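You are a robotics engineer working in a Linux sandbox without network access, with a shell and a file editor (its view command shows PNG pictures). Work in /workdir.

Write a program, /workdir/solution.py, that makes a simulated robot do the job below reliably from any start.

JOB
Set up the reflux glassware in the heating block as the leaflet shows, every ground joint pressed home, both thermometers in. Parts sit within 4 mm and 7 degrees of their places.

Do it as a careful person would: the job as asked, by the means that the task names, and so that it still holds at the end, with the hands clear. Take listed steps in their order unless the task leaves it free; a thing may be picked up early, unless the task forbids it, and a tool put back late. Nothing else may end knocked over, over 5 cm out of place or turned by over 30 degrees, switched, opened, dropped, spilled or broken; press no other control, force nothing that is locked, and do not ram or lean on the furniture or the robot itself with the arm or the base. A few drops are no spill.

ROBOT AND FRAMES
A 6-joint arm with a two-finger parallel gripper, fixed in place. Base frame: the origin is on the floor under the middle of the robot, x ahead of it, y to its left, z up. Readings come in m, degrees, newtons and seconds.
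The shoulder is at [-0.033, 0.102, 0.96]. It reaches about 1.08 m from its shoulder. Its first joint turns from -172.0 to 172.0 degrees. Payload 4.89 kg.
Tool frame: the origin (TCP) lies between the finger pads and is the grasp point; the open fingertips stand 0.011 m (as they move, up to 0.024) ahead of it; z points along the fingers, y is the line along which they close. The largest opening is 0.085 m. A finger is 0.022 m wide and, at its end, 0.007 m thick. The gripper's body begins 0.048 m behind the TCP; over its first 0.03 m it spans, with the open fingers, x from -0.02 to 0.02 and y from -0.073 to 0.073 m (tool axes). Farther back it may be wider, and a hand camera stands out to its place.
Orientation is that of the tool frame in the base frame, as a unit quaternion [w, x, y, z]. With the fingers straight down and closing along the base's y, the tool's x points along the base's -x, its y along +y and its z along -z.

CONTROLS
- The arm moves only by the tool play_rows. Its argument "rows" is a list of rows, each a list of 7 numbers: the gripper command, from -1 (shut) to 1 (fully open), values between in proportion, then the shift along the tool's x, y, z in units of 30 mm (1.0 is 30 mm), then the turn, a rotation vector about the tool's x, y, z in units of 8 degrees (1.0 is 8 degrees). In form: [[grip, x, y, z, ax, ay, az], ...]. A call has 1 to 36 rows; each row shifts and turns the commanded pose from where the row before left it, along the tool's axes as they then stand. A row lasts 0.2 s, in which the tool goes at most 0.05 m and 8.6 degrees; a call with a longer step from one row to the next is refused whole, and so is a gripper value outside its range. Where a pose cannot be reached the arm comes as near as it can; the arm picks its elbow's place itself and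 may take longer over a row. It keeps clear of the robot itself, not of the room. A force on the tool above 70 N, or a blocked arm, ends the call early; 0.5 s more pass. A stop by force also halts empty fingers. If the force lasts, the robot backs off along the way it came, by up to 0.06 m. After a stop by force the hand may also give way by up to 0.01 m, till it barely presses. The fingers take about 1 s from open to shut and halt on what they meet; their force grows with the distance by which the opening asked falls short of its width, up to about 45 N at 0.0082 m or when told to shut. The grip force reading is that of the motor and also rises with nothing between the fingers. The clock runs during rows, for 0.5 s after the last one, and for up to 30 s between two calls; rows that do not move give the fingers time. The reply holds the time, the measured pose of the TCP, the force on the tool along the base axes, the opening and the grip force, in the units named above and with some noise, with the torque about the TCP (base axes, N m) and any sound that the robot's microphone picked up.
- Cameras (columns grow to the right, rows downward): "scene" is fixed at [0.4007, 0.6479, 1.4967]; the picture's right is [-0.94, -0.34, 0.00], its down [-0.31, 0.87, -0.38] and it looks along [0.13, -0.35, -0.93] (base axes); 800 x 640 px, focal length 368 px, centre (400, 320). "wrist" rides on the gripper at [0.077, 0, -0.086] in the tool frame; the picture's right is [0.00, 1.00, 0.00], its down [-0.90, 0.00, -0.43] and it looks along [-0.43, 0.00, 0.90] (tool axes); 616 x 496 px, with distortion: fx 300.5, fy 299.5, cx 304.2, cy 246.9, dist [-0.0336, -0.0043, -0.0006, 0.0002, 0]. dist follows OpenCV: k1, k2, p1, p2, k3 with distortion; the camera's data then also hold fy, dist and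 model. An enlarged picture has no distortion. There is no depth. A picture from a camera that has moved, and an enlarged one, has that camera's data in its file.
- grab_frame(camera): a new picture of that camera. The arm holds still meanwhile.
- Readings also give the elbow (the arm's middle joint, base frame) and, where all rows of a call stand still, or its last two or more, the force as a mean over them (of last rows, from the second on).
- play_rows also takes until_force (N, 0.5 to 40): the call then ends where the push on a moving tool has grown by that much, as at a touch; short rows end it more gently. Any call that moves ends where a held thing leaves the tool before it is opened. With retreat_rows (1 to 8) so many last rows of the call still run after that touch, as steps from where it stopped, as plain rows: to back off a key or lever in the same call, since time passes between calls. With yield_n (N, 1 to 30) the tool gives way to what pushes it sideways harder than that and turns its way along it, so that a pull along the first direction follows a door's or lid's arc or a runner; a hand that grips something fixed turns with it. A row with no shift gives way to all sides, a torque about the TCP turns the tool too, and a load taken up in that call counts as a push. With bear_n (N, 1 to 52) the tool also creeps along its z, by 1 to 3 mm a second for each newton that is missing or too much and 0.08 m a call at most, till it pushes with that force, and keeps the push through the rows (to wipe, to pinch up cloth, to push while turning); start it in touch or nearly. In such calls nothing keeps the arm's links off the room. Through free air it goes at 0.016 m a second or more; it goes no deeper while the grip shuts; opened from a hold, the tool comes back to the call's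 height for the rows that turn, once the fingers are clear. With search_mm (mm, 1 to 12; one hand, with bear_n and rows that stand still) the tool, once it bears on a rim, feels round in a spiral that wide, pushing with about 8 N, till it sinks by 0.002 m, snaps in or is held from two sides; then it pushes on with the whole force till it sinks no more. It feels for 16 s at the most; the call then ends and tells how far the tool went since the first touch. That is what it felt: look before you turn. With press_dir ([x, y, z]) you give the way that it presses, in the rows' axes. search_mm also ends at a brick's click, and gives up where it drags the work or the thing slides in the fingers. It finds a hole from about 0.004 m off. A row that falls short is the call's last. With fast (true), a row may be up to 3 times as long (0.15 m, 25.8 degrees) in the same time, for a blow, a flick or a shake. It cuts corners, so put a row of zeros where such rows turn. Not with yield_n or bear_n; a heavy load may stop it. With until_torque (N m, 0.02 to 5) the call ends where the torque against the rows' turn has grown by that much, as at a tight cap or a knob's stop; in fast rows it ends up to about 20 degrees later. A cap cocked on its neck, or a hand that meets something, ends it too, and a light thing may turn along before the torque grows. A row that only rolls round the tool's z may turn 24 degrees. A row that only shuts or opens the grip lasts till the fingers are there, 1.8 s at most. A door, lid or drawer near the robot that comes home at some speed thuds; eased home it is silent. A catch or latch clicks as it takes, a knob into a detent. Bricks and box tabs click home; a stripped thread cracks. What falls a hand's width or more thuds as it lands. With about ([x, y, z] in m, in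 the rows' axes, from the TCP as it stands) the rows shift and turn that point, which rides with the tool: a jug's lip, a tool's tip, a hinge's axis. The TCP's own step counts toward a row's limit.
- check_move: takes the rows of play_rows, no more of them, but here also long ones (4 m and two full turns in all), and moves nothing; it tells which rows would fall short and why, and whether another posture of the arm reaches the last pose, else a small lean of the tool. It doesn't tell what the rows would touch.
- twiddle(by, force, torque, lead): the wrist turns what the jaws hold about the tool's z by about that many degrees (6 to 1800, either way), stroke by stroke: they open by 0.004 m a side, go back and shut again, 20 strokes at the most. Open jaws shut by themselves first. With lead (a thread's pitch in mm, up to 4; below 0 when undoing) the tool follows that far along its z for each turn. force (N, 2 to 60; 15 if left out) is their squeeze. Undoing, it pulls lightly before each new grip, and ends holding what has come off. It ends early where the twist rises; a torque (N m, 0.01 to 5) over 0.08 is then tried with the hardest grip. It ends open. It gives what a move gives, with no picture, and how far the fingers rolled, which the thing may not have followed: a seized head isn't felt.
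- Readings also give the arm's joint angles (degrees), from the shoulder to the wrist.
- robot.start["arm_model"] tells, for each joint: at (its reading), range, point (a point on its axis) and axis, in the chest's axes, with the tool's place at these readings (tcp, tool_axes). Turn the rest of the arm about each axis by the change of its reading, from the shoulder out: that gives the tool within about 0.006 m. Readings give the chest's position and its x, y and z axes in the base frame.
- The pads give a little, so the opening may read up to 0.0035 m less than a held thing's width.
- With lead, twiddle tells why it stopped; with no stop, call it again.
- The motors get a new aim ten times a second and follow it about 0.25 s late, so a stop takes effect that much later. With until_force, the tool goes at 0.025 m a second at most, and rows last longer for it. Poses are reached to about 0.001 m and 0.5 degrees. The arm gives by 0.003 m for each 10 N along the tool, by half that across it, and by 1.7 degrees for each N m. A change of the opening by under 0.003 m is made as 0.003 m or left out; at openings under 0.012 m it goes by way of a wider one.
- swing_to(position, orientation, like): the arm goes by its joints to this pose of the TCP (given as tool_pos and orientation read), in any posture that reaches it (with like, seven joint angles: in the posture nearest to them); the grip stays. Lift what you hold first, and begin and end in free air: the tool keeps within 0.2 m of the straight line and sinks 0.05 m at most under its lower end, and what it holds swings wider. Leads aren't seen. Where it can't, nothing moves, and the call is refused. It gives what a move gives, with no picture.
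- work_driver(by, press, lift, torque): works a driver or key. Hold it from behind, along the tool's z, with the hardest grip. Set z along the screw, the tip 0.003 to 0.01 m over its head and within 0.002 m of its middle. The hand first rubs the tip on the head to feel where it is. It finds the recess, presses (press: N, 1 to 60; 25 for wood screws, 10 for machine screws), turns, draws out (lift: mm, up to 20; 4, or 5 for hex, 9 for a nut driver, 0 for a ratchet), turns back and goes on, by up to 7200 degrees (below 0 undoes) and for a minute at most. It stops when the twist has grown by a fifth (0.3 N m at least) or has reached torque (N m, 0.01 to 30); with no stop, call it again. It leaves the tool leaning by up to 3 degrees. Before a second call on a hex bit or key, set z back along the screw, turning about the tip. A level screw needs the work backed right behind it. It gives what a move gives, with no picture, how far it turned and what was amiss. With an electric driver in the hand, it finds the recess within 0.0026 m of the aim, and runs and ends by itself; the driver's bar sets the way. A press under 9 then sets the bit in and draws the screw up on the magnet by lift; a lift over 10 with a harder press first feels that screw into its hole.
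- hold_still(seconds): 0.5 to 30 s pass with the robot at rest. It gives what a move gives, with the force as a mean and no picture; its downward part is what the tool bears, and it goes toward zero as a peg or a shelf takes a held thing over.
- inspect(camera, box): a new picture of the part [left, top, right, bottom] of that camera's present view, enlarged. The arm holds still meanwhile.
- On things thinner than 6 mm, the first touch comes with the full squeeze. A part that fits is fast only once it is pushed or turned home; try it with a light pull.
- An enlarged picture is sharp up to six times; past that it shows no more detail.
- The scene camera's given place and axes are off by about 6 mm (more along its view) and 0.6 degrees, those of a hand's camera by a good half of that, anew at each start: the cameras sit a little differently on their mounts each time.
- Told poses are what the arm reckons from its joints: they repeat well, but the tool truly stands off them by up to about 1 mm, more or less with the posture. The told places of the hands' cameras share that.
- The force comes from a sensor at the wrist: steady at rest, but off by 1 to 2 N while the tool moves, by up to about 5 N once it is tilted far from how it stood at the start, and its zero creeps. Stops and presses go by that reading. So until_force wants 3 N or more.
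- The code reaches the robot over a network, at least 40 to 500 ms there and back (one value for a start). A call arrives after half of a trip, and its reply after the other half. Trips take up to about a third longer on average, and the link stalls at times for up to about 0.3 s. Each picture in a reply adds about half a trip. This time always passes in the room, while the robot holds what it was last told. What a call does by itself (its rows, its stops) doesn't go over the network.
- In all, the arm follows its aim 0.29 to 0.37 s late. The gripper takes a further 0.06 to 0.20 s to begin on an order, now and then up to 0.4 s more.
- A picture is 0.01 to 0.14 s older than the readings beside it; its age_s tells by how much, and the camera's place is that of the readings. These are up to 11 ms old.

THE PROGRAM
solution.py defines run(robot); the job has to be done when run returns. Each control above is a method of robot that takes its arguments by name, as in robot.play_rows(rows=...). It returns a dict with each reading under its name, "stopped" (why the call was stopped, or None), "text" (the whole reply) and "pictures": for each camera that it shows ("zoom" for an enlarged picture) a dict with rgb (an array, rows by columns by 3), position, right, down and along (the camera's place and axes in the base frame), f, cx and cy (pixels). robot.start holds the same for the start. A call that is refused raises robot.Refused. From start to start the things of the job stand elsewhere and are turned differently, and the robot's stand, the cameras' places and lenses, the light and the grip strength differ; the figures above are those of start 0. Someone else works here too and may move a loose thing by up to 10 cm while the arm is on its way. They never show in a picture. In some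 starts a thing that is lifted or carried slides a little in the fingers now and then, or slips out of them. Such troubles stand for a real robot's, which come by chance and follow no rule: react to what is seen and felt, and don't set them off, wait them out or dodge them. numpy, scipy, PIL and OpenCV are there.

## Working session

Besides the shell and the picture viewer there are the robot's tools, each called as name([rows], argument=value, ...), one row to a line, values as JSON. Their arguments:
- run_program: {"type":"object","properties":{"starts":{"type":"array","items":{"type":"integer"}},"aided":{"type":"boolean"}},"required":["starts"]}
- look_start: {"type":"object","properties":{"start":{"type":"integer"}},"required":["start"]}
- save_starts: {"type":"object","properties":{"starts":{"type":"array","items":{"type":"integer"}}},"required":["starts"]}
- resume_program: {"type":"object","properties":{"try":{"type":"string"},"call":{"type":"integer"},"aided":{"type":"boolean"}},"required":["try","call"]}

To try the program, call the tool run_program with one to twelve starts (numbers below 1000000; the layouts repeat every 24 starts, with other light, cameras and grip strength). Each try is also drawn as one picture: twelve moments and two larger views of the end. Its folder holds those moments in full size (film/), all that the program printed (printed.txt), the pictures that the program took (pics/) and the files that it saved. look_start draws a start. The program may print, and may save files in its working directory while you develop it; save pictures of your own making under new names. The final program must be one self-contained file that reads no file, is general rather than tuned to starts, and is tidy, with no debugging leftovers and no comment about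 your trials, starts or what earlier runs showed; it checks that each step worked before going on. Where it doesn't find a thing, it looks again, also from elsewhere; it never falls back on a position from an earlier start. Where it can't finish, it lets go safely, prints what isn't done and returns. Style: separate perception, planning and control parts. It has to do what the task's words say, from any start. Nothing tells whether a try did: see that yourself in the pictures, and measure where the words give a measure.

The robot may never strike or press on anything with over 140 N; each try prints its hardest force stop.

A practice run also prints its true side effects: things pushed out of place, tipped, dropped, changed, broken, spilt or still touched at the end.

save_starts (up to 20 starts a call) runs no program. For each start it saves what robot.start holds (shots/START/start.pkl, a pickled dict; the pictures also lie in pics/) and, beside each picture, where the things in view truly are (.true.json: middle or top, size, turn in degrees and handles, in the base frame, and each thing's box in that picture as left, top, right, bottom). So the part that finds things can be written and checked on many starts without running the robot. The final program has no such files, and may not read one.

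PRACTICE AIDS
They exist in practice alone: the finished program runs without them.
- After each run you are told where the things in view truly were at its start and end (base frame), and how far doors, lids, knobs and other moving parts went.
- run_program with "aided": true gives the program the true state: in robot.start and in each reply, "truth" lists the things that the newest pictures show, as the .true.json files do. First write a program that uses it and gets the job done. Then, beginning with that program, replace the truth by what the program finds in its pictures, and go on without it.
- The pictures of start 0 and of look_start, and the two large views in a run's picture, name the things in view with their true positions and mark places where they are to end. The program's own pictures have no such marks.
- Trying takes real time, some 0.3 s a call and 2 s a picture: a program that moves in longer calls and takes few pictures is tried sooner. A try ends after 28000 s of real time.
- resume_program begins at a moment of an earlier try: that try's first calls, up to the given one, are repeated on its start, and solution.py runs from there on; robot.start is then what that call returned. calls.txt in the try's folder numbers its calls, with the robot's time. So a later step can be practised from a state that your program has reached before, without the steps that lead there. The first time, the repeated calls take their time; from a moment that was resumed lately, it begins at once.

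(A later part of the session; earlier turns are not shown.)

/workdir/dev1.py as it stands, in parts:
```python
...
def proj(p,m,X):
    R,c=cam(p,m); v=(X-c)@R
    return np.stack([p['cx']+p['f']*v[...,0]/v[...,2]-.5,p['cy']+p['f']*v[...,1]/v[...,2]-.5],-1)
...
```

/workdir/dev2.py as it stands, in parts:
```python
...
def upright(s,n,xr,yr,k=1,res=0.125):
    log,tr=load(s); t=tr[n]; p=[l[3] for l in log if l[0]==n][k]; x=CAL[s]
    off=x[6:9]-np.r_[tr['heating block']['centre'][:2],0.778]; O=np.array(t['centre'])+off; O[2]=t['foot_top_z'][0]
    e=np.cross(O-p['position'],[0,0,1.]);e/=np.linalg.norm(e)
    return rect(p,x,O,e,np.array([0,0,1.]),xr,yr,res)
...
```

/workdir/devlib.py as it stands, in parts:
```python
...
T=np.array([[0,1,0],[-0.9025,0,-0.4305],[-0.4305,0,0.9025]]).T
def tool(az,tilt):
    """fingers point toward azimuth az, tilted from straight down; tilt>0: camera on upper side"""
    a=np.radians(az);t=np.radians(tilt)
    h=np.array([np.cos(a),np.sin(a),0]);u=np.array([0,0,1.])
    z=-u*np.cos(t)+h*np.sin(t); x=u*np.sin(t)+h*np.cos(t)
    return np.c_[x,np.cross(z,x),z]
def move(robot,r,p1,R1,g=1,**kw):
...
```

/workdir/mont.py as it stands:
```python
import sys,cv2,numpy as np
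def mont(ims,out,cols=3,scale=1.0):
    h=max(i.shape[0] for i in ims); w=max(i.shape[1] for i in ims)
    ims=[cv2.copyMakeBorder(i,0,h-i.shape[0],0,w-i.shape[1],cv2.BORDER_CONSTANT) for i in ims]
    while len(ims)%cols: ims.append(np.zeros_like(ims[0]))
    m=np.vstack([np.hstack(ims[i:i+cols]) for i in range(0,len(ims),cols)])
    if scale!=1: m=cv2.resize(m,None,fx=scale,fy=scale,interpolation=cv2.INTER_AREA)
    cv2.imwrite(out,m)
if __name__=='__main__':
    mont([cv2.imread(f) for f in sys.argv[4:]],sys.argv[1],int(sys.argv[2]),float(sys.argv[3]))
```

View /workdir/v/a.png

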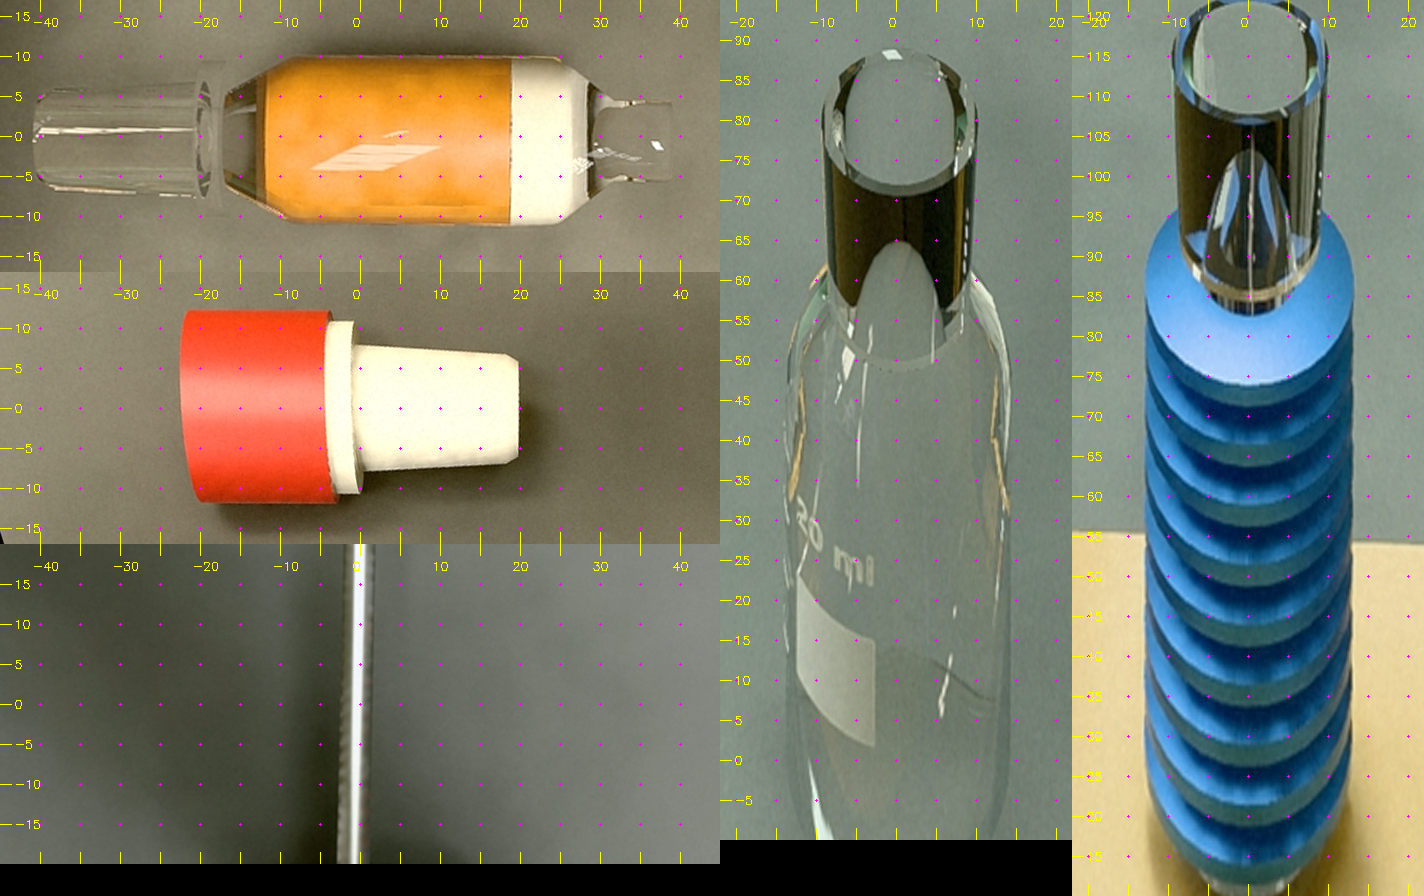

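```bash
cd /workdir; cat > src/a_head.py <<'EOF'
"""Sets up the reflux glassware in the heating block, in the order of the leaflet.

The file has five parts: the shapes of the things, perception, planning, control and the job.
Lengths are in metres and angles in radians unless a name or a comment says otherwise.
"""
from dataclasses import dataclass, field, replace

import cv2
import numpy as np
from scipy.spatial.transform import Rotation

MM = 0.001
DEG = np.pi / 180
UP = np.array([0.0, 0.0, 1.0])


def unit(v):
    v = np.asarray(v, float)
    return v / np.maximum(np.linalg.norm(v, axis=-1, keepdims=True), 1e-12)


def turn(vector):
    """Rotation matrix of a rotation vector."""
    return cv2.Rodrigues(np.asarray(vector, float))[0]


def turn_vector(matrix):
    return Rotation.from_matrix(matrix).as_rotvec()


def level(heading):
    """Horizontal unit vector."""
    return np.array([np.cos(heading), np.sin(heading), 0.0])


def heading_of(v):
    return float(np.arctan2(v[1], v[0]))


def wrap(angle):
    return (angle + np.pi) % (2 * np.pi) - np.pi


def angle_between(a, b):
    return float(np.arccos(np.clip(unit(a) @ unit(b), -1, 1)))


@dataclass(frozen=True)
class Pose:
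    """A rigid frame: axes R (columns) and origin p."""
    R: np.ndarray
    p: np.ndarray

    def __matmul__(self, other):
        return Pose(self.R @ other.R, self.R @ other.p + self.p)

    def inverse(self):
        return Pose(self.R.T, -self.R.T @ self.p)

    def to_world(self, points):
        return np.asarray(points) @ self.R.T + self.p

    def to_local(self, points):
        return (np.asarray(points) - self.p) @ self.R

    def shifted(self, by):
        return Pose(self.R, self.p + by)

    def turned(self, vector, about):
        Q = turn(vector)
        return Pose(Q @ self.R, Q @ (self.p - about) + about)

    @property
    def axis(self):
        return self.R[:, 2]


def upright(position, heading=0.0):
    return Pose(turn(UP * heading), np.asarray(position, float))


EOF
cat > src/b_shapes.py <<'EOF'
# ======================================================================================
# Shapes. A part's origin is the middle of its lower end and z is its axis. Tables are in mm.
# ======================================================================================

class Shape:
    """Edges and outline of a thing, as the cameras see them."""

    def __init__(self):
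        self.cones = []      # (start, end, start radius, end radius): give the outline
        self.rings = []      # (middle, radius): circular edges round z
        self.lines = []      # (start, end): straight edges
        self.drums = []      # (x, low z, high z, radius): hide what lies behind them
        self.boxes = []      # (low corner, high corner): hide what lies behind them
        self._samples = {}

    def lathe(self, profile, edges=(), x=0.0):
        """A turned body with (z, radius) profile; circular edges at the steps and as listed."""
        profile = np.array(profile, float) * MM
        for (z0, r0), (z1, r1) in zip(profile, profile[1:]):
            if z1 > z0:
                self.cones.append((np.array([x * MM, 0, z0]), np.array([x * MM, 0, z1]), r0, r1))
                self.drums.append((x * MM, z0, z1, min(r0, r1)))
        for z, r in edges:
            self.ring((x, 0, z), r)
        return self

    def tube(self, path, radius):
        path = np.array(path, float) * MM
        self.cones += [(a, b, radius * MM, radius * MM) for a, b in zip(path, path[1:])]
        return self

    def ring(self, middle, radius):
        self.rings.append((np.array(middle, float) * MM, radius * MM))
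        return self

    def outline(self, corners):
        corners = np.array(corners, float) * MM
        self.lines += list(zip(corners, corners[1:]))
        return self

    def slab(self, length, width, height):
        x, y = length / 2, width / 2
        self.boxes.append((np.array([-x, -y, 0]) * MM, np.array([x, y, height]) * MM))
        return self.outline([(x, y, height), (-x, y, height), (-x, -y, height),
                             (x, -y, height), (x, y, height)])

    def _sampled(self, step):
        """Points on the fixed edges with their tangents, and points on the cones' axes."""
        if step not in self._samples:
            def spread(length):
                n = max(1, round(length / step))
                return ((np.arange(n) + 0.5) / n)[:, None]
            fixed, spine = [np.zeros((0, 6))], [np.zeros((0, 8))]
            for a, b in self.lines:
                t = spread(np.linalg.norm(b - a))
                fixed.append(np.c_[a + t * (b - a), unit(b - a) + 0 * t])
            for middle, r in self.rings:
                w = 2 * np.pi * spread(max(2 * np.pi * r, 10 * step))
                fixed.append(np.c_[middle + r * np.c_[np.cos(w), np.sin(w), 0 * w],
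                                   -np.sin(w), np.cos(w), 0 * w])
            for a, b, r0, r1 in self.cones:
                length = np.linalg.norm(b - a)
                t = spread(length)
                spine.append(np.c_[a + t * (b - a), unit(b - a) + 0 * t, r0 + t * (r1 - r0),
                                   (r1 - r0) / length + 0 * t])
            self._samples[step] = np.vstack(fixed), np.vstack(spine)
        return self._samples[step]

    def contour(self, eye, step):
        """Edge points and tangents that can be seen from the eye, all in the shape's frame."""
        fixed, spine = self._sampled(step)
        points, tangents = [fixed[:, :3]], [fixed[:, 3:]]
        if len(spine):
            middle, axis, r, slope = spine[:, :3], spine[:, 3:6], spine[:, 6:7], spine[:, 7:]
            sight = eye - middle
            ahead = (sight * axis).sum(1, keepdims=True)
            across = sight - ahead * axis
            cos = (r + slope * ahead) / np.maximum(np.linalg.norm(across, axis=1, keepdims=True), 1e-9)
            seen = np.abs(cos[:, 0]) < 0.9
            toward = unit(across)
            side = np.cross(axis, toward) * np.sqrt(np.maximum(1 - cos ** 2, 0))
            for radial in (cos * toward + side, cos * toward - side):
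                points.append((middle + r * radial)[seen])
                tangents.append((axis + slope * radial)[seen])
        points, tangents = np.vstack(points), np.vstack(tangents)
        seen = ~self.hides(points, eye)
        return points[seen], tangents[seen]

    def hides(self, points, eye, skin=0.3 * MM):
        """Which points the shape's own body hides from the eye."""
        ray = eye - points
        ray = np.where(np.abs(ray) < 1e-9, 1e-9, ray)
        hidden = np.zeros(len(points), bool)
        if self.drums:
            x, z0, z1, r = np.array(self.drums).T[:, :, None]
            px, py = points[:, 0] - x, points[:, 1]
            a = ray[:, 0] ** 2 + ray[:, 1] ** 2
            b = (px * ray[:, 0] + py * ray[:, 1]) / a
            root = b * b - (px * px + py * py - (r - skin) ** 2) / a
            half = np.sqrt(np.maximum(root, 0))
            ta, tb = (z0 + skin - points[:, 2]) / ray[:, 2], (z1 - skin - points[:, 2]) / ray[:, 2]
            enter = np.maximum(np.maximum(-b - half, np.minimum(ta, tb)), 0)
            leave = np.minimum(np.minimum(-b + half, np.maximum(ta, tb)), 1)
            hidden |= (enter < leave).any(0)
        for low, high in self.boxes:
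            ta, tb = (low + skin - points) / ray, (high - skin - points) / ray
            hidden |= np.maximum(np.minimum(ta, tb).max(1), 0) < np.minimum(np.maximum(ta, tb).min(1), 1)
        return hidden


JOINT = 20 * MM                        # length of a ground joint
CONE = [(1, 6.25), (20, 7.2)]          # its inner half
COLLAR = [(20, 9.6), (23, 9.6)]
COLLAR_EDGES = [(0, 5.5), (20, 9.6), (23, 9.6)]


def socket(top):
    return [(top - 22.5, 8.6), (top, 9.65)]


def socket_edges(top):
    return [(top, 9.65), (top, 7.3), (top - 22.5, 8.6)]


SHAPES = {
    'vial': Shape().lathe([(1, 14), (50, 14), (58, 8.6), (80, 9.65)], [(0, 13.5), (80, 9.65), (80, 7.3)]),
    'dial': Shape().lathe([(3, 2), (62, 2), (62, 16), (73.5, 16)], [(62, 16), (74, 15.5)]).outline([(-1.5, 0, 1), (1.5, 0, 1)]),
    'head': Shape().lathe(CONE + COLLAR + [(23, 6.5), (48, 6.5), (54, 8.6)] + socket(76.5),
                          COLLAR_EDGES + socket_edges(76.5))
                   .lathe([(50, 5), (60, 5)] + socket(82.5), socket_edges(82.5), x=42)
                   .tube([(7, 0, 34.5), (35, 0, 41), (39.5, 0, 44), (42, 0, 50)], 5),
    'adapter': Shape().lathe(CONE + [(20, 9.7), (23, 9.7), (23, 11), (40, 11)],
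                             [(0, 5.5), (20, 9.7), (23, 11), (40, 11)]),
    'stem': Shape().lathe([(0, 3), (132, 3), (132, 7), (144, 7), (144, 3), (175, 3)],
                          [(132, 7), (144, 7), (175, 2.5)]),
    'condenser': Shape().lathe(CONE + COLLAR + [(26, 13), (88, 13), (88, 6), (92.5, 6)] + socket(115),
                               COLLAR_EDGES + [(26, 13), (88, 13)] + socket_edges(115)),
    'tube': Shape().lathe(CONE + COLLAR + [(23, 6), (31, 10.4), (65, 10.4), (71, 4.7), (78.5, 4.7)],
                          COLLAR_EDGES + [(28, 8.9), (58.5, 10.4), (78.5, 4.7)]),
    'block': Shape().slab(130.3, 85.3, 38).ring((0, 0, 38), 14.3).ring((-48, 0, 38), 2.7)
                    .ring((44, 20, 38), 8.8).ring((44, -20, 38), 8.8),
    'low rack': Shape().slab(170, 60, 34),
    'high rack': Shape().slab(190, 60, 50),
    'leaflet': Shape().outline([(-210, -66, 90), (-210, -96, 0), (210, -96, 0), (210, -66, 90)]),
}


EOF
cat > src/c_vision.py <<'EOF'
# ======================================================================================
# Perception
# ======================================================================================

class View:
    """An undistorted picture with the place of its camera."""

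    def __init__(self, picture, mount):
        self.rgb = picture['rgb']
        self.f = float(picture['f'])
        self.middle = np.array([picture['cx'], picture['cy']]) - 0.5
        self.size = np.array(self.rgb.shape[1::-1])
        u, _, vt = np.linalg.svd(np.c_[picture['right'], picture['down'], picture['along']])
        self.told = Pose(u @ vt, np.array(picture['position'], float))
        self.camera = self.told @ mount
        self._cache = {}

    def project(self, points):
        v = self.camera.to_local(points)
        return self.middle + self.f * v[..., :2] / np.maximum(v[..., 2:], 1e-3)

    def holds(self, pixels, margin=3):
        return ((pixels > margin) & (pixels < self.size - 1 - margin)).all(-1)

    def scale(self, point):
        """Pixels per metre at that point."""
        return self.f / max(self.camera.to_local(point)[2], 0.02)

    def contour(self, shape, pose, step):
        """World points of the shape's visible edges, their pixels and their normals in the picture."""
        points, tangents = shape.contour(pose.to_local(self.camera.p), step)
        points = pose.to_world(points)
        pixels = self.project(points)
        along = unit(self.project(points + 1e-4 * tangents @ pose.R.T) - pixels)
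        return points, pixels, np.c_[along[:, 1], -along[:, 0]]

    def blurred(self, sigma):
        key = 'blurred', round(2 * np.log2(sigma))
        if key not in self._cache:
            tone = np.sqrt(self.rgb.astype(np.float32) + 8)
            self._cache[key] = cv2.GaussianBlur(tone, (0, 0), 2 ** (key[1] / 2))
        return self._cache[key]

    def grain(self):
        """Per pixel, the direction of fine edges as a doubled angle; 1 long where one is clear."""
        if 'grain' not in self._cache:
            fine = self.blurred(0.7) - self.blurred(2.8)
            gx = cv2.Sobel(fine, cv2.CV_32F, 1, 0)
            gy = cv2.Sobel(fine, cv2.CV_32F, 0, 1)
            xx, yy, xy = (cv2.GaussianBlur(t.sum(2), (0, 0), 1.0) for t in (gx * gx, gy * gy, gx * gy))
            floor = GRAIN_FLOOR * np.percentile(xx + yy, 40) + 1e-3
            self._cache['grain'] = np.dstack([xx - yy, 2 * xy]) / (xx + yy + floor)[..., None]
        return self._cache['grain']

    def soft_grain(self, sigma):
        key = 'soft', round(2 * np.log2(sigma))
        if key not in self._cache:
            self._cache[key] = cv2.GaussianBlur(self.grain(), (0, 0), 2 ** (key[1] / 2))
        return self._cache[key]


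GRAIN_FLOOR = 4.0


def sample(image, pixels):
    """Image values at a (rows, columns, 2) array of pixels; 0 outside."""
    return cv2.remap(image, np.asarray(pixels, np.float32), None, cv2.INTER_LINEAR)


def doubled(normals):
    return np.c_[normals[:, 0] ** 2 - normals[:, 1] ** 2, 2 * normals[:, 0] * normals[:, 1]]


def nearest_edges(view, pixels, normals, reach):
    """For each contour pixel, the offset along its normal to the likeliest edge, and a weight."""
    image = view.blurred(max(0.7, reach / 6))
    step = max(0.5, reach / 10)
    offsets = np.arange(-round(reach / step) - 2, round(reach / step) + 3) * step
    line = pixels[:, None] + offsets[None, :, None] * normals[:, None]
    beside = (normals[:, ::-1] * [-1, 1])[:, None] * max(1.5, reach / 5)
    profile = sum(sample(image, line + k * beside) for k in (-1, 0, 1))
    slope = np.linalg.norm(profile[:, 2:] - profile[:, :-2], axis=2)
    offsets, line = offsets[1:-1], line[:, 1:-1]
    agrees = np.clip((sample(view.grain(), line) * doubled(normals)[:, None]).sum(2), 0, 1)
    peak = (slope[:, 1:-1] >= slope[:, :-2]) & (slope[:, 1:-1] > slope[:, 2:])
    merit = np.sqrt(slope) * agrees * np.exp(-(offsets / reach) ** 2)
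    best = np.argmax(merit[:, 1:-1] * peak, 1) + 1
    rows = np.arange(len(best))
    a, b, c = slope[rows, best - 1], slope[rows, best], slope[rows, best + 1]
    offset = offsets[best] + step * np.clip((a - c) / (2 * (a - 2 * b + c) - 1e-6), -0.5, 0.5)
    return offset, agrees[rows, best] * peak[rows, best - 1] * view.holds(pixels, reach + 3)


def edge_equations(view, shape, pose, reach, step):
    """Contour points, the way each moves its edge (px per m), the edge's offset (px) and a weight."""
    points, pixels, normals = view.contour(shape, pose, step)
    inside = view.holds(pixels)
    if not inside.any():
        return np.zeros((0, 3)), np.zeros((0, 3)), np.zeros(0), np.zeros(0)
    points, pixels, normals = points[inside], pixels[inside], normals[inside]
    reach = max(reach * view.scale(points.mean(0)), 1.5)
    offset, weight = nearest_edges(view, pixels, normals, reach)
    v = view.camera.to_local(points)
    way = np.c_[normals, -(normals * v[:, :2]).sum(1) / v[:, 2]] * (view.f / v[:, 2:])
    spread = reach / 2.5
    return points, way @ view.camera.R.T, offset, weight / (1 + (offset / spread) ** 2) / spread ** 2


def fit(views, shape, pose, freedom, axes=np.eye(3), pivot=None, reaches=(2.5, 1.8, 1.2, 0.8, 0.6, 0.5, 0.5)):
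    """Moves the pose till the shape's edges lie on those of the pictures.

    freedom: how far the pose may be off, as three shifts along and three turns about the axes.
    """
    freedom = np.maximum(np.asarray(freedom, float), 1e-7)
    pivot = np.zeros(3) if pivot is None else pivot
    moved = np.zeros(6)
    for reach in np.repeat(reaches, 2):
        about = pose.to_world(pivot)
        normal, pull = np.diag(1 / freedom ** 2), -moved / freedom ** 2
        for view in views:
            points, way, offset, weight = edge_equations(view, shape, pose, reach * MM, 1.5 * MM)
            rows = np.c_[way @ axes, np.cross(points - about, way) @ axes]
            normal += rows.T @ (rows * weight[:, None])
            pull += rows.T @ (offset * weight)
        step = np.linalg.solve(normal, pull)
        pose = pose.turned(axes @ step[3:], about).shifted(axes @ step[:3])
        moved += step
    return pose


def support(views, shape, pose):
    """The share of the shape's edges that the pictures show where they should be."""
    values = []
    for view in views:
        _, pixels, normals = view.contour(shape, pose, 1.5 * MM)
        inside = view.holds(pixels)
        if inside.any():
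            values.append((sample(view.grain(), pixels[None, inside])[0] * doubled(normals[inside])).sum(1))
    return float(np.concatenate(values).mean()) if values else 0.0


def sweep(views, shape, poses, shifts, tolerance, step=4 * MM):
    """Edge support of every pose at every shift: an array of poses by shifts."""
    scores = np.zeros((len(poses), len(shifts)), np.float32)
    counts = np.zeros_like(scores)
    whole = np.ones((len(poses), 1), np.float32)
    for view in views:
        grain = view.soft_grain(max(0.7, tolerance * view.scale(poses[0].p)))
        grain = np.dstack([grain, np.ones_like(grain[..., 0])])
        moves = (shifts @ view.camera.R).astype(np.float32)
        for i, pose in enumerate(poses):
            points, _, normals = view.contour(shape, pose, step)
            if not len(points):
                continue
            v = view.camera.to_local(points).astype(np.float32)
            zoom = np.float32(view.f) / (v[:, 2] + moves[:, 2:])
            seen = cv2.remap(grain, (v[:, 0] + moves[:, :1]) * zoom + np.float32(view.middle[0]),
                             (v[:, 1] + moves[:, 1:2]) * zoom + np.float32(view.middle[1]), cv2.INTER_NEAREST)
            wanted = doubled(normals).astype(np.float32)
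            scores[i] += seen[..., 0] @ wanted[:, 0] + seen[..., 1] @ wanted[:, 1]
            counts[i] += seen[..., 2].sum(1)
            whole[i] = max(whole[i], len(points))
    return scores / np.maximum(counts, 0.85 * whole)


def calibrate(views, shape, pose):
    """Finds how the hand camera truly sits on its mount, from several views of one level thing."""
    freedom = np.r_[[20 * MM] * 3, 1e-7, 1e-7, 5 * DEG, [4 * MM] * 3, [0.4 * DEG] * 3]
    moved = np.zeros(12)
    for reach in np.repeat((8, 6, 4, 2.5, 1.5, 1.0, 0.7, 0.6), 3):
        normal, pull = np.diag(1 / freedom ** 2), -moved / freedom ** 2
        for view in views:
            points, way, offset, weight = edge_equations(view, shape, pose, reach * MM, 3 * MM)
            eye = view.camera
            rows = np.c_[way, np.cross(points - pose.p, way), -way @ eye.R, -np.cross(points - eye.p, way) @ eye.R]
            normal += rows.T @ (rows * weight[:, None])
            pull += rows.T @ (offset * weight)
        step = np.linalg.solve(normal, pull)
        moved += step
        pose = pose.turned(step[3:6], pose.p).shifted(step[:3])
        mount = Pose(turn(moved[9:]), moved[6:9].copy())
        for view in views:
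            view.camera = view.told @ mount
    return mount, pose


EOF
cat > dev3.py <<'EOF'
import glob,pickle,sys,time
for f in ('a_head','b_shapes','c_vision'): exec(open(f'src/{f}.py').read())
from mont import mont
np.set_printoptions(linewidth=200,suppress=True,precision=2)
def load(s): return pickle.load(open(sorted(glob.glob(f'runs/00[56]_start{s}/log.pkl'))[-1],'rb'))
ID=Pose(np.eye(3),np.zeros(3))
NAMES={'vial':'reaction vial','dial':'dial thermometer','head':'two-necked head','adapter':'thermometer adapter','stem':'stem thermometer','condenser':'air condenser','tube':'drying tube','block':'heating block'}
def overlay(view,items,zoom=1):
    im=cv2.resize(view.rgb[...,::-1].copy(),None,fx=zoom,fy=zoom,interpolation=cv2.INTER_CUBIC)
    for shape,pose in items:
        _,px,_=view.contour(shape,pose,1.5*MM)
        for u,v in (px+.5)*zoom-.5:
            if abs(u)<5000 and abs(v)<5000: cv2.circle(im,(int(u*16),int(v*16)),12,(255,0,255),-1,cv2.LINE_AA,4)
    return im
def cal(s):
    log,tr=load(s); b=tr['heating block']
    V=[View(l[3],ID) for l in log if l[0]=='calib']
    return calibrate(V,SHAPES['block'],upright([*b['centre'][:2],0.74],b['yaw']*DEG))
def lying(center,heading,zc,tilt=90,roll=0,xc=0):
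    R=turn(UP*heading)@turn([0,tilt*DEG,0])@turn(UP*roll)
    return Pose(R,np.array(center)-R@[xc,0,zc])
if __name__=='__main__':
    C=[];
    for s in range(12):
        t=time.time(); m,p=cal(s); log,tr=load(s); b=tr['heating block']
        off=p.p-[*b['centre'][:2],0.74]
        print(s,m.p*1e3,turn_vector(m.R)/DEG,off*1e3,round(time.time()-t,1))
        P={}
        for n,zc,xc in [('head',41,21),('tube',39,0),('adapter',20,0),('dial',37,0),('vial',40,0),('condenser',57.5,0),('stem',87.5,0)]:
            V=[View(l[3],m) for l in log if l[0]==NAMES[n]]; T=tr[NAMES[n]]; c=np.array(T['centre'])+off
            if T['tilt']<10: poses=[upright(c-UP*zc*MM)]
            else: poses=[lying(c,h,zc*MM,T['tilt'],r,xc*MM) for h in np.arange(0,360,3)*DEG for r in ([np.pi/2,-np.pi/2] if n=='head' else [np.pi/2])]
            sc=sweep(V,SHAPES[n],poses,np.zeros((1,3)),1*MM)
            p0=poses[int(sc.argmax())]
            p1=fit(V,SHAPES[n],p0,[3*MM]*3+[2*DEG]*3,pivot=np.array([xc,0,zc])*MM)
            P[n]=p1
            print('    %-9s sweep %.2f sup %.2f'%(n,sc.max(),support(V,SHAPES[n],p1)),(p1.to_world(np.array([xc,0,zc])*MM)-c)*1e3,'tilt %.1f'%(angle_between(p1.axis,UP)/DEG))
        C.append((m.R,m.p,p.R,p.p,{k:(v.R,v.p) for k,v in P.items()}))
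    pickle.dump(C,open('cal2.pkl','wb'))
EOF
python3 dev3.py > o.txt; head -40 o.txt
```

```text
0 [0.73 0.36 5.16] [-0.18  0.04  0.27] [ 0.71 -0.42 -0.59] 0.6
    head      sweep 0.39 sup 0.52 [0.54 0.16 0.95] tilt 90.1
    tube      sweep 0.40 sup 0.58 [ 0.12 -0.19  0.23] tilt 89.4
    adapter   sweep 0.50 sup 0.75 [ 0.18 -0.26 -0.17] tilt 90.1
    dial      sweep 0.58 sup 0.82 [ 0.55  0.1  -0.35] tilt 91.5
    vial      sweep 0.61 sup 0.74 [-0.64  1.59  0.23] tilt 1.5
    condenser sweep 0.68 sup 0.78 [ 0.01  0.43 -0.09] tilt 0.5
    stem      sweep 0.50 sup 0.74 [ 0.17 -0.46 -1.06] tilt 1.5
1 [-1.59 -0.17 -2.85] [-0.05 -0.43 -0.16] [ 0.31  0.83 -0.46] 0.5
    head      sweep 0.30 sup 0.51 [-0.71  0.03  0.06] tilt 90.9
    tube      sweep 0.17 sup 0.43 [-0.96  0.8  -0.13] tilt 91.0
    adapter   sweep 0.33 sup 0.66 [-0.51 -0.28  0.32] tilt 91.0
    dial      sweep 0.44 sup 0.73 [-0.58  0.25 -0.07] tilt 76.9
    vial      sweep 0.54 sup 0.69 [-0.1   0.22 -0.03] tilt 0.2
    condenser sweep 0.57 sup 0.72 [-0.1  -0.67  0.54] tilt 0.0
    stem      sweep 0.39 sup 0.69 [-0.81 -0.21 -1.3 ] tilt 1.5
2 [-1.92 -0.26 -3.73] [-0.02 -0.29 -0.02] [0.66 0.38 0.12] 0.7
    head      sweep 0.33 sup 0.51 [ 0.16 -0.44  0.33] tilt 90.0
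    tube      sweep 0.28 sup 0.49 [-0.22 -0.9   0.37] tilt 90.7
    adapter   sweep 0.45 sup 0.80 [ 0.31 -0.83  0.08] tilt 89.9
    dial      sweep 0.43 sup 0.69 [ 0.5  -0.28  0.17] tilt 91.5
    vial      sweep 0.58 sup 0.73 [0.41 0.48 0.17] tilt 0.7
    condenser sweep 0.62 sup 0.75 [-0.1  -0.04  0.53] tilt 0.5
    stem      sweep 0.36 sup 0.66 [ 0.21 -0.07 -0.77] tilt 1.3
3 [ 0.97 -3.    1.59] [-0.49  0.42 -0.02] [-0.85 -1.2  -0.26] 0.8
    head      sweep 0.31 sup 0.50 [0.23 0.16 1.17] tilt 90.1
    tube      sweep 0.35 sup 0.58 [ 0.08 -0.09  1.06] tilt 90.1
    adapter   sweep 0.43 sup 0.78 [0.46 0.31 0.68] tilt 90.1
    dial      sweep 0.47 sup 0.77 [0.19 0.1  0.12] tilt 77.0
    vial      sweep 0.55 sup 0.73 [0.27 0.38 0.28] tilt 0.4
    condenser sweep 0.60 sup 0.73 [ 0.19 -0.24  0.93] tilt 0.2
    stem      sweep 0.42 sup 0.70 [-0.43 -0.05 -0.8 ] tilt 1.5
4 [ 0.1  -3.82  3.97] [-0.2   0.06  0.04] [-0.33  0.97  0.43] 0.7
    head      sweep 0.33 sup 0.55 [-0.49  0.38  0.51] tilt 90.0
    tube      sweep 0.31 sup 0.53 [-0.08  0.51  0.8 ] tilt 90.1
    adapter   sweep 0.50 sup 0.83 [-0.37 -0.03  0.38] tilt 89.8
    dial      sweep 0.46 sup 0.74 [-0.73  0.59 -0.19] tilt 77.1
    vial      sweep 0.56 sup 0.64 [-0.37  0.31 -0.15] tilt 0.9
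    condenser sweep 0.60 sup 0.76 [-0.34  0.26  0.78] tilt 0.3
    stem      sweep 0.40 sup 0.80 [-0.48 -0.03 -0.03] tilt 1.7
```

```bash
cd /workdir; cat > dev4.py <<'EOF'
from dev3 import *
C=pickle.load(open('cal2.pkl','rb'))
s=int(sys.argv[1]); log,tr=load(s); m=Pose(*C[s][:2]); ims=[]
for n,k in [('head',0),('tube',1),('adapter',1),('dial',1),('vial',1),('condenser',1),('stem',1),('dial',0),('vial',0)]:
    V=[View(l[3],m) for l in log if l[0]==NAMES[n]]
    ims.append(overlay(V[k],[(SHAPES[n],Pose(*C[s][4][n]))])[:,58:558])
mont(ims[:8],'v/a.png',4)
EOF
python3 dev4.py 4
```

```text
(no output)
```

View /workdir/v/a.png

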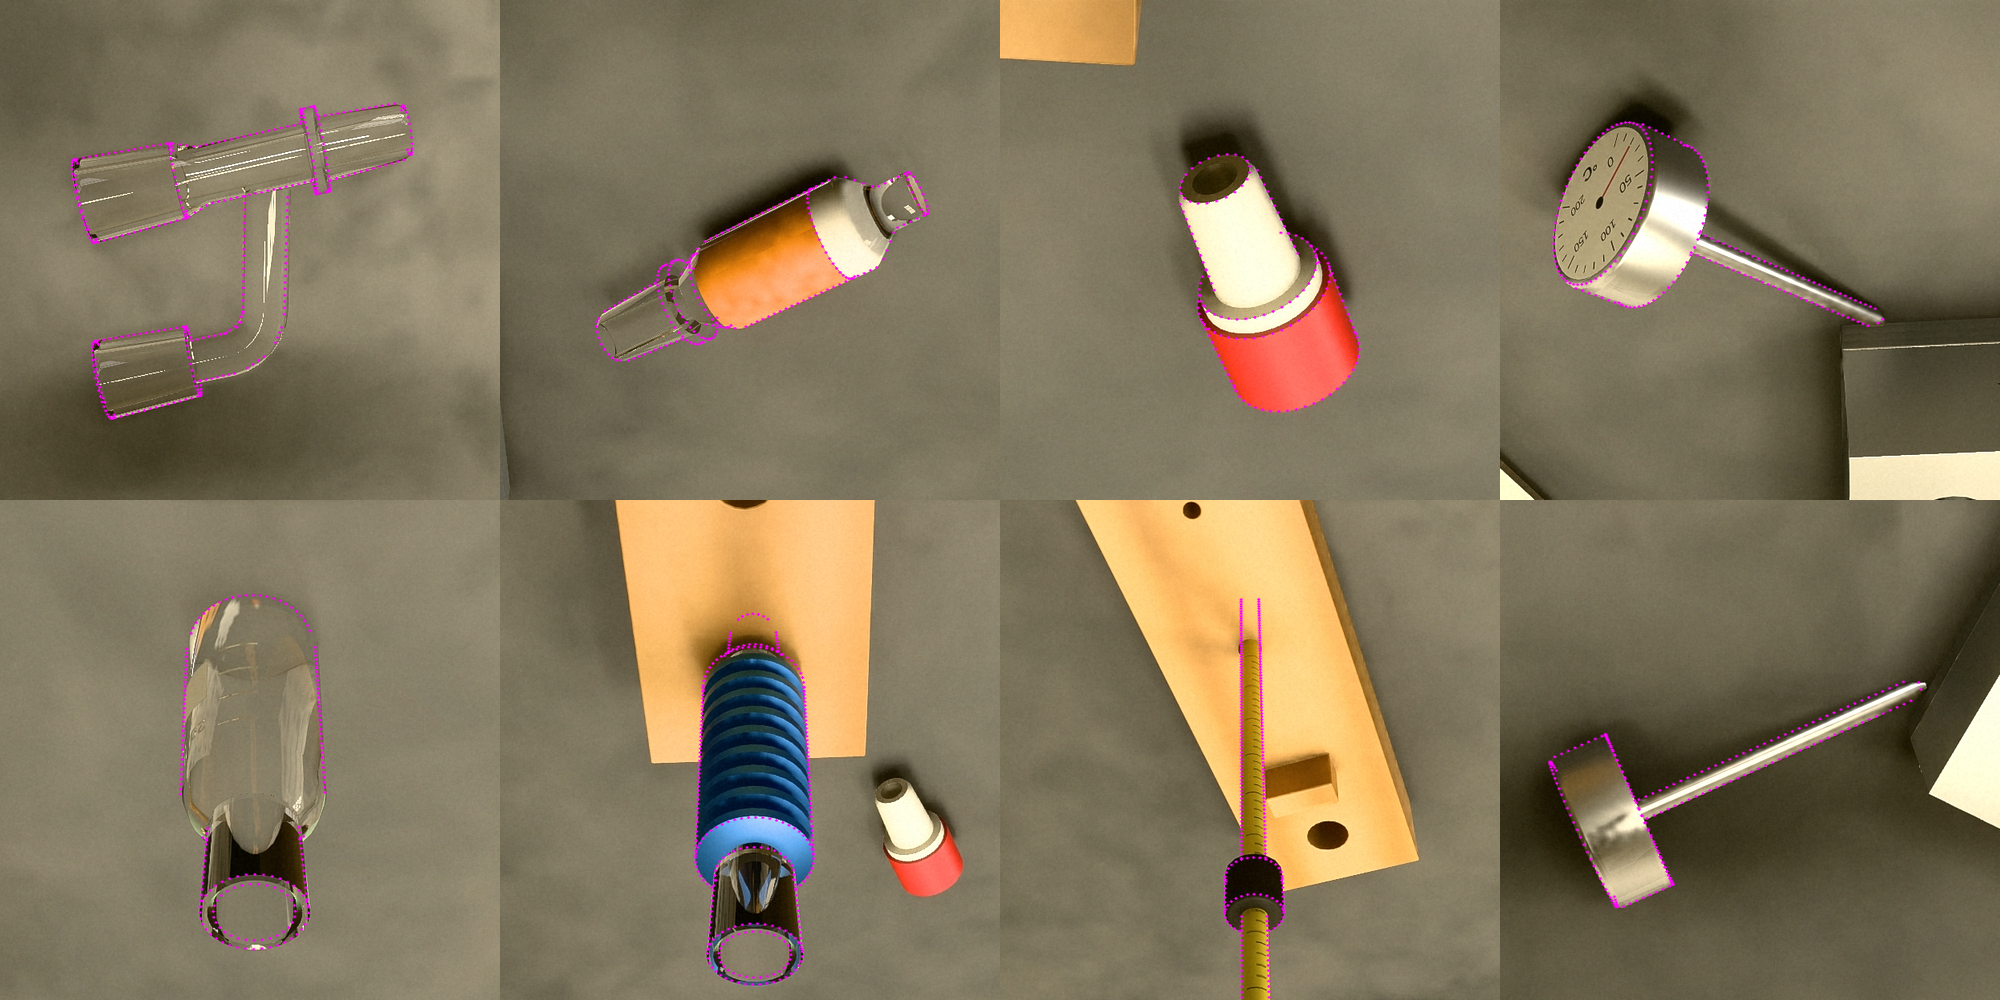

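```bash
cd /workdir; cat > dims.py <<'EOF'
import numpy as np
def refine(G,name,data,reach=1.0):
    """data: list of (view, pose)"""
    Shape,MM=G['Shape'],G['MM']; S=G['SHAPES'][name]
    els=[('ring',r) for r in S.rings]+[('cone',c) for c in S.cones]
    for kind,e in els:
        s=Shape(); s.drums=S.drums; s.boxes=S.boxes
        (s.rings if kind=='ring' else s.cones).append(e)
        A=[];b=[];w=[];sup=[]
        for v,p in data:
            pts,way,off,wt=G['edge_equations'](v,s,p,reach*MM,1.0*MM)
            if not len(pts): continue
            sup.append(G['support']([v],s,p))
            L=p.to_local(pts); wl=way@p.R
            if kind=='ring':
                rad=G['unit'](L-e[0]); A.append(np.c_[wl[:,2],(wl*rad).sum(1),wl[:,0]])
            else:
                ax=G['unit'](e[1]-e[0]); t=(L-e[0])@ax; rad=G['unit'](L-e[0]-t[:,None]*ax); t/=np.linalg.norm(e[1]-e[0])
                g=(wl*rad).sum(1); nn=np.cross(ax,[0,1,0]); A.append(np.c_[g*(1-t),g*t,wl@nn])
            b.append(off);w.append(wt)
        if not A: print('   none',kind,e); continue
        A=np.vstack(A);b=np.concatenate(b);w=np.concatenate(w);w0=w/w.max()
        for i in range(10):
            x=np.linalg.solve(A.T@(A*w[:,None])+np.eye(3)*1e-3*np.trace(A.T@(A*w[:,None])),A.T@(b*w)); w=w0/(1+(b-A@x)**2)
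        if kind=='ring': print('   ring x%.0f z%.1f r%.2f -> z %.2f r %.2f (dx %.2f) sup %.2f'%(e[0][0]/MM,e[0][2]/MM,e[1]/MM,(e[0][2]+x[0])/MM,(e[1]+x[1])/MM,x[2]/MM,np.mean(sup)))
        else: print('   cone x%.0f z%.1f-%.1f r%.2f %.2f -> %.2f %.2f (dn %.2f) sup %.2f'%(e[0][0]/MM,e[0][2]/MM,e[1][2]/MM,e[2]/MM,e[3]/MM,(e[2]+x[0])/MM,(e[3]+x[1])/MM,x[2]/MM,np.mean(sup)))
EOF
cat > dev5.py <<'EOF'
import dev3,dims
from dev3 import *
C=pickle.load(open('cal2.pkl','rb')); L=[load(s) for s in range(12)]
for n in ['head','tube','adapter','dial','vial','condenser','stem']:
    print(n); data=[]
    for s in range(12):
        data+=[(View(l[3],Pose(*C[s][:2])),Pose(*C[s][4][n])) for l in L[s][0] if l[0]==NAMES[n]]
    dims.refine(vars(dev3),n,data)
EOF
python3 dev5.py
```

```text
head
   ring x0 z0.0 r5.50 -> z -0.00 r 5.37 (dx 0.03) sup 0.31
   ring x0 z20.0 r9.60 -> z 20.09 r 9.71 (dx 0.01) sup 0.24
   ring x0 z23.0 r9.60 -> z 23.13 r 9.74 (dx 0.01) sup 0.27
   ring x0 z76.5 r9.65 -> z 76.39 r 9.65 (dx -0.00) sup 0.48
   ring x0 z76.5 r7.30 -> z 76.45 r 7.59 (dx -0.09) sup 0.37
   ring x0 z54.0 r8.60 -> z 54.08 r 8.67 (dx 0.00) sup 0.24
   ring x42 z82.5 r9.65 -> z 82.43 r 9.64 (dx 0.02) sup 0.52
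   ring x42 z82.5 r7.30 -> z 82.45 r 7.76 (dx -0.11) sup 0.41
   ring x42 z60.0 r8.60 -> z 60.06 r 8.58 (dx 0.01) sup 0.30
   cone x0 z1.0-20.0 r6.25 7.20 -> 6.17 7.22 (dn -0.05) sup 0.76
   cone x0 z20.0-23.0 r9.60 9.60 -> 9.80 9.83 (dn 0.01) sup 0.50
   cone x0 z23.0-48.0 r6.50 6.50 -> 6.52 6.43 (dn 0.03) sup 0.63
   cone x0 z48.0-54.0 r6.50 8.60 -> 6.52 8.67 (dn 0.01) sup 0.46
   cone x0 z54.0-76.5 r8.60 9.65 -> 8.63 9.62 (dn 0.01) sup 0.74
   cone x42 z50.0-60.0 r5.00 5.00 -> 5.11 5.09 (dn -0.00) sup 0.62
   cone x42 z60.0-82.5 r8.60 9.65 -> 8.62 9.67 (dn 0.01) sup 0.76
   cone x7 z34.5-41.0 r5.00 5.00 -> 5.04 5.04 (dn -0.02) sup 0.75
   cone x35 z41.0-44.0 r5.00 5.00 -> 5.10 5.10 (dn 0.00) sup 0.56
   cone x40 z44.0-50.0 r5.00 5.00 -> 5.09 5.15 (dn -0.05) sup 0.58
tube
   ring x0 z0.0 r5.50 -> z -0.03 r 5.47 (dx -0.02) sup 0.20
   ring x0 z20.0 r9.60 -> z 20.06 r 9.77 (dx -0.01) sup 0.25
   ring x0 z23.0 r9.60 -> z 23.04 r 9.75 (dx 0.03) sup 0.31
   ring x0 z28.0 r8.90 -> z 28.25 r 8.84 (dx 0.07) sup 0.40
   ring x0 z58.5 r10.40 -> z 58.31 r 10.15 (dx -0.07) sup 0.62
   ring x0 z78.5 r4.70 -> z 78.33 r 4.68 (dx -0.01) sup 0.29
   cone x0 z1.0-20.0 r6.25 7.20 -> 6.21 7.19 (dn 0.00) sup 0.72
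   cone x0 z20.0-23.0 r9.60 9.60 -> 9.82 9.83 (dn 0.04) sup 0.58
   cone x0 z23.0-31.0 r6.00 10.40 -> 5.83 10.42 (dn 0.02) sup 0.78
   cone x0 z31.0-65.0 r10.40 10.40 -> 10.49 10.48 (dn -0.01) sup 0.88
   cone x0 z65.0-71.0 r10.40 4.70 -> 9.86 4.82 (dn 0.06) sup 0.68
   cone x0 z71.0-78.5 r4.70 4.70 -> 4.78 4.81 (dn 0.02) sup 0.42
adapter
   ring x0 z0.0 r5.50 -> z -0.03 r 5.38 (dx -0.01) sup 0.76
   ring x0 z20.0 r9.70 -> z 19.99 r 9.79 (dx -0.01) sup 0.61
   ring x0 z23.0 r11.00 -> z 23.00 r 10.94 (dx 0.01) sup 0.69
   ring x0 z40.0 r11.00 -> z 40.03 r 10.99 (dx -0.01) sup 0.84
   cone x0 z1.0-20.0 r6.25 7.20 -> 6.21 7.26 (dn -0.00) sup 0.90
   cone x0 z20.0-23.0 r9.70 9.70 -> 9.84 9.85 (dn -0.01) sup 0.74
   cone x0 z23.0-40.0 r11.00 11.00 -> 11.01 11.00 (dn -0.01) sup 0.90
dial
   ring x0 z62.0 r16.00 -> z 62.00 r 15.96 (dx 0.00) sup 0.70
   ring x0 z74.0 r15.50 -> z 74.02 r 15.47 (dx 0.01) sup 0.81
   cone x0 z3.0-62.0 r2.00 2.00 -> 2.00 1.92 (dn -0.00) sup 0.77
   cone x0 z62.0-73.5 r16.00 16.00 -> 15.92 15.93 (dn -0.02) sup 0.74
vial
   ring x0 z0.0 r13.50 -> z 0.40 r 13.65 (dx 0.01) sup 0.48
   ring x0 z80.0 r9.65 -> z 80.04 r 9.74 (dx 0.02) sup 0.68
   ring x0 z80.0 r7.30 -> z 79.72 r 7.44 (dx 0.04) sup 0.65
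   cone x0 z1.0-50.0 r14.00 14.00 -> 14.02 13.96 (dn -0.00) sup 0.80
   cone x0 z50.0-58.0 r14.00 8.60 -> 13.93 9.65 (dn -0.01) sup -0.09
   cone x0 z58.0-80.0 r8.60 9.65 -> 8.58 9.66 (dn 0.01) sup 0.85
condenser
   ring x0 z0.0 r5.50 -> z 0.20 r 5.68 (dx -0.22) sup 0.02
   ring x0 z20.0 r9.60 -> z 20.48 r 9.88 (dx -0.19) sup 0.41
   none ring (array([0.  , 0.  , 0.02]), 0.0096)
   ring x0 z26.0 r13.00 -> z 26.43 r 12.98 (dx 0.10) sup 0.73
   ring x0 z88.0 r13.00 -> z 87.69 r 12.95 (dx -0.00) sup 0.84
   ring x0 z115.0 r9.65 -> z 115.12 r 9.72 (dx 0.02) sup 0.72
   ring x0 z115.0 r7.30 -> z 114.77 r 7.45 (dx 0.06) sup 0.65
   ring x0 z92.5 r8.60 -> z 92.68 r 8.56 (dx 0.03) sup 0.79
   cone x0 z1.0-20.0 r6.25 7.20 -> 6.04 7.59 (dn -0.07) sup -0.03
   none cone (array([0.  , 0.  , 0.02]), array([0.  , 0.  , 0.02]), np.float64(0.0096), np.float64(0.0096))
   none cone (array([0.  , 0.  , 0.02]), array([0.  , 0.  , 0.03]), np.float64(0.0096), np.float64(0.013000000000000001))
   cone x0 z26.0-88.0 r13.00 13.00 -> 13.00 12.93 (dn 0.02) sup 0.88
   none cone (array([0.  , 0.  , 0.09]), array([0.  , 0.  , 0.09]), np.float64(0.006), np.float64(0.006))
   cone x0 z92.5-115.0 r8.60 9.65 -> 8.58 9.65 (dn -0.01) sup 0.86
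stem
   ring x0 z132.0 r7.00 -> z 131.71 r 6.90 (dx 0.10) sup 0.88
   ring x0 z144.0 r7.00 -> z 144.16 r 6.93 (dx 0.07) sup 0.65
   ring x0 z175.0 r2.50 -> z 175.36 r 2.82 (dx -0.03) sup 0.64
   cone x0 z0.0-132.0 r3.00 3.00 -> 3.07 3.03 (dn 0.03) sup 0.58
   cone x0 z132.0-144.0 r7.00 7.00 -> 6.86 6.87 (dn -0.12) sup 0.95
   cone x0 z144.0-175.0 r3.00 3.00 -> 3.14 3.05 (dn -0.00) sup 0.90
```

```bash
cd /workdir; cat devlib.py > solution.py; cat >> solution.py <<'EOF'
def run(robot):
    r=robot.start; log=[]
    sc=r['pictures']['scene']
    def shot(name,half,X):
        v=X-sc['position']; z=v@sc['along']; u=400+sc['f']*(v@sc['right'])/z; w=320+sc['f']*(v@sc['down'])/z; h=sc['f']*half/z
        q=robot.inspect(camera='scene',box=[int(u-h*1.25),int(w-h),int(u+h*1.25),int(w+h)])
        log.append((name,r['tool_pos'],r['orientation'],q['pictures']['zoom'],r['gripper_width']))
    R=tool(225,-90); p=np.array([0.40,0.50,1.02])+0.06*R[:,2]
    r=move(robot,r,np.array([0.5,0.4,1.05]),tool(225,0))
    r=move(robot,r,p,R)
    for g in (1,0,-0.5,-1):
        r=robot.play_rows(rows=[[g,0,0,0,0,0,0]]); print(g,r['gripper_width'],r['grip_force'],r['clock'])
        shot('yz',0.09,p-0.05*R[:,2])
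        q=robot.grab_frame(camera='wrist')
    R2=R@Rot.from_rotvec([0,0,np.pi/2]).as_matrix()
    r=move(robot,r,p,R2,g=-0.5)
    shot('xz',0.09,p-0.05*R[:,2]+0.03*R2[:,0])
    shot('xz',0.22,p-0.12*R[:,2])
    pickle.dump(log,open('log.pkl','wb'))
    print(robot.hold_still(seconds=0.5)['text'])
EOF

```

```text
(no output)
```

run_program(starts=[3])

```text
start 3: the program ran to its end; ended at 20 s after 18 calls; force stops 0; side effects: none; picture: runs/007_start3/film.png
truly, at the start (base frame, m): heating block middle [0.467, 0.508, 0.759], turned 12.0 degrees; reaction vial middle [0.614, 0.288, 0.78], turned -63.0 degrees; stem thermometer middle [0.861, 0.387, 0.831], turned -56.0 degrees; dial thermometer middle [0.838, 0.195, 0.75], turned -53.0 degrees; two-necked head middle [0.701, 0.23, 0.749], turned -162.0 degrees; thermometer adapter middle [0.539, 0.414, 0.751], turned 68.0 degrees; air condenser middle [0.447, 0.78, 0.811], turned -58.0 degrees; drying tube middle [0.736, 0.537, 0.75], turned -126.0 degrees
truly, at the end (base frame, m): heating block middle [0.467, 0.508, 0.759], turned 12.0 degrees; reaction vial middle [0.614, 0.288, 0.78], turned -63.0 degrees; stem thermometer middle [0.861, 0.387, 0.831], turned -56.0 degrees; dial thermometer middle [0.838, 0.195, 0.75], turned -53.0 degrees; two-necked head middle [0.701, 0.23, 0.749], turned -162.0 degrees; thermometer adapter middle [0.539, 0.414, 0.751], turned 68.0 degrees; air condenser middle [0.447, 0.78, 0.811], turned -58.0 degrees; drying tube middle [0.736, 0.537, 0.75], turned -126.0 degrees; glassware stand middle [0.476, 0.733, 0.757], turned -58.0 degrees
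err [-0.3  0.2 -1. ] [-0.04  0.11 -0.08] [29.3, 13.1, 0.0, 89.1, 102.1, 90.0, -15.6] None [0.2, -0.1, -0.1]
err [-1.1  0.1 -0.1] [-0.12 -0.14 -0.1 ] [42.3, 39.5, 0.0, 120.4, 249.8, 87.4, -0.2] None [5.4, -3.6, -1.2]
1 0.0852 0.1 7.0
0 0.0428 0.0 9.3
-0.5 0.0208 0.0 11.4
-1 0.0 27.5 13.4
err [0.8 0.1 0.3] [0.11 0.04 0.03] [42.0, 39.6, 0.0, 120.2, 249.9, 87.0, 90.1] None [5.3, -3.4, -1.7]
clock: 19.6
tool_pos: [0.4432, 0.5425, 1.0203]
orientation: [0.27, 0.271, 0.653, 0.654]
ft_force: [4.9, -3.3, -1.7]
mean force: [5.15, -3.4, -1.66]
ft_torque: [0.15, -0.24, 0.84]
gripper_width: 0.0208
grip_force: 0.1
joint angles: [42.0, 39.6, 0.0, 120.2, 249.9, 87.0, 90.1]
elbow: [0.2569, 0.186, 1.288]
chest position: [0.0001, 0.0, 0.9597]
chest axes: [[1.0, 0.0, 0.0], [0.0, 1.0, 0.0], [0.0, 0.0, 1.0]]
```

```bash
cd /workdir; cat > dev6.py <<'EOF'
from dev2 import *
from devlib import pose
d=sorted(glob.glob('runs/*_start3'))[-1]; log=pickle.load(open(d+'/log.pkl','rb')); ims=[]
def rect(p,O,ex,ey,xr,yr,res):
    x=np.arange(xr[0],xr[1],res);y=np.arange(yr[1],yr[0],-res);X,Y=np.meshgrid(x,y)
    uv=proj(p,np.zeros(6),O+X[...,None]*ex/1e3+Y[...,None]*ey/1e3).astype(np.float32)
    im=cv2.remap(p['rgb'],uv[...,0],uv[...,1],cv2.INTER_CUBIC)[...,::-1].copy()
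    im=(255*(im/255.)**0.55).astype(np.uint8); st=10 if res<0.5 else 20
    for v in range(int(xr[0])//st*st+st,int(xr[1]),st):
        u=int(round((v-xr[0])/res))
        if v%(2*st)==0: cv2.putText(im,str(v),(u-12,16),0,0.4,(0,0,255))
        for w in range(int(yr[0])//st*st+st,int(yr[1]),st): cv2.circle(im,(u,int(round((yr[1]-w)/res))),1,(255,0,255) if v and w else (0,255,255),-1)
    for w in range(int(yr[0])//st*st+st,int(yr[1]),st):
        u=int(round((yr[1]-w)/res)); cv2.putText(im,str(w),(4,u+4),0,0.4,(0,0,255))
    return im
for i,l in enumerate(log):
    p,R=pose({'tool_pos':l[1],'orientation':l[2]})
    if l[0]=='yz': ims.append(rect(l[3],p,R[:,2],R[:,1],(-135,40),(-80,80),0.3))
    elif i==4: ims.append(rect(l[3],p,R[:,2],R[:,0],(-135,40),(-45,115),0.3))
    else: ims.append(rect(l[3],p,R[:,2],R[:,0],(-370,40),(-180,180),0.7))
mont(ims,'v/a.png',3)
EOF
python3 dev6.py
```

```text
(no output)
```

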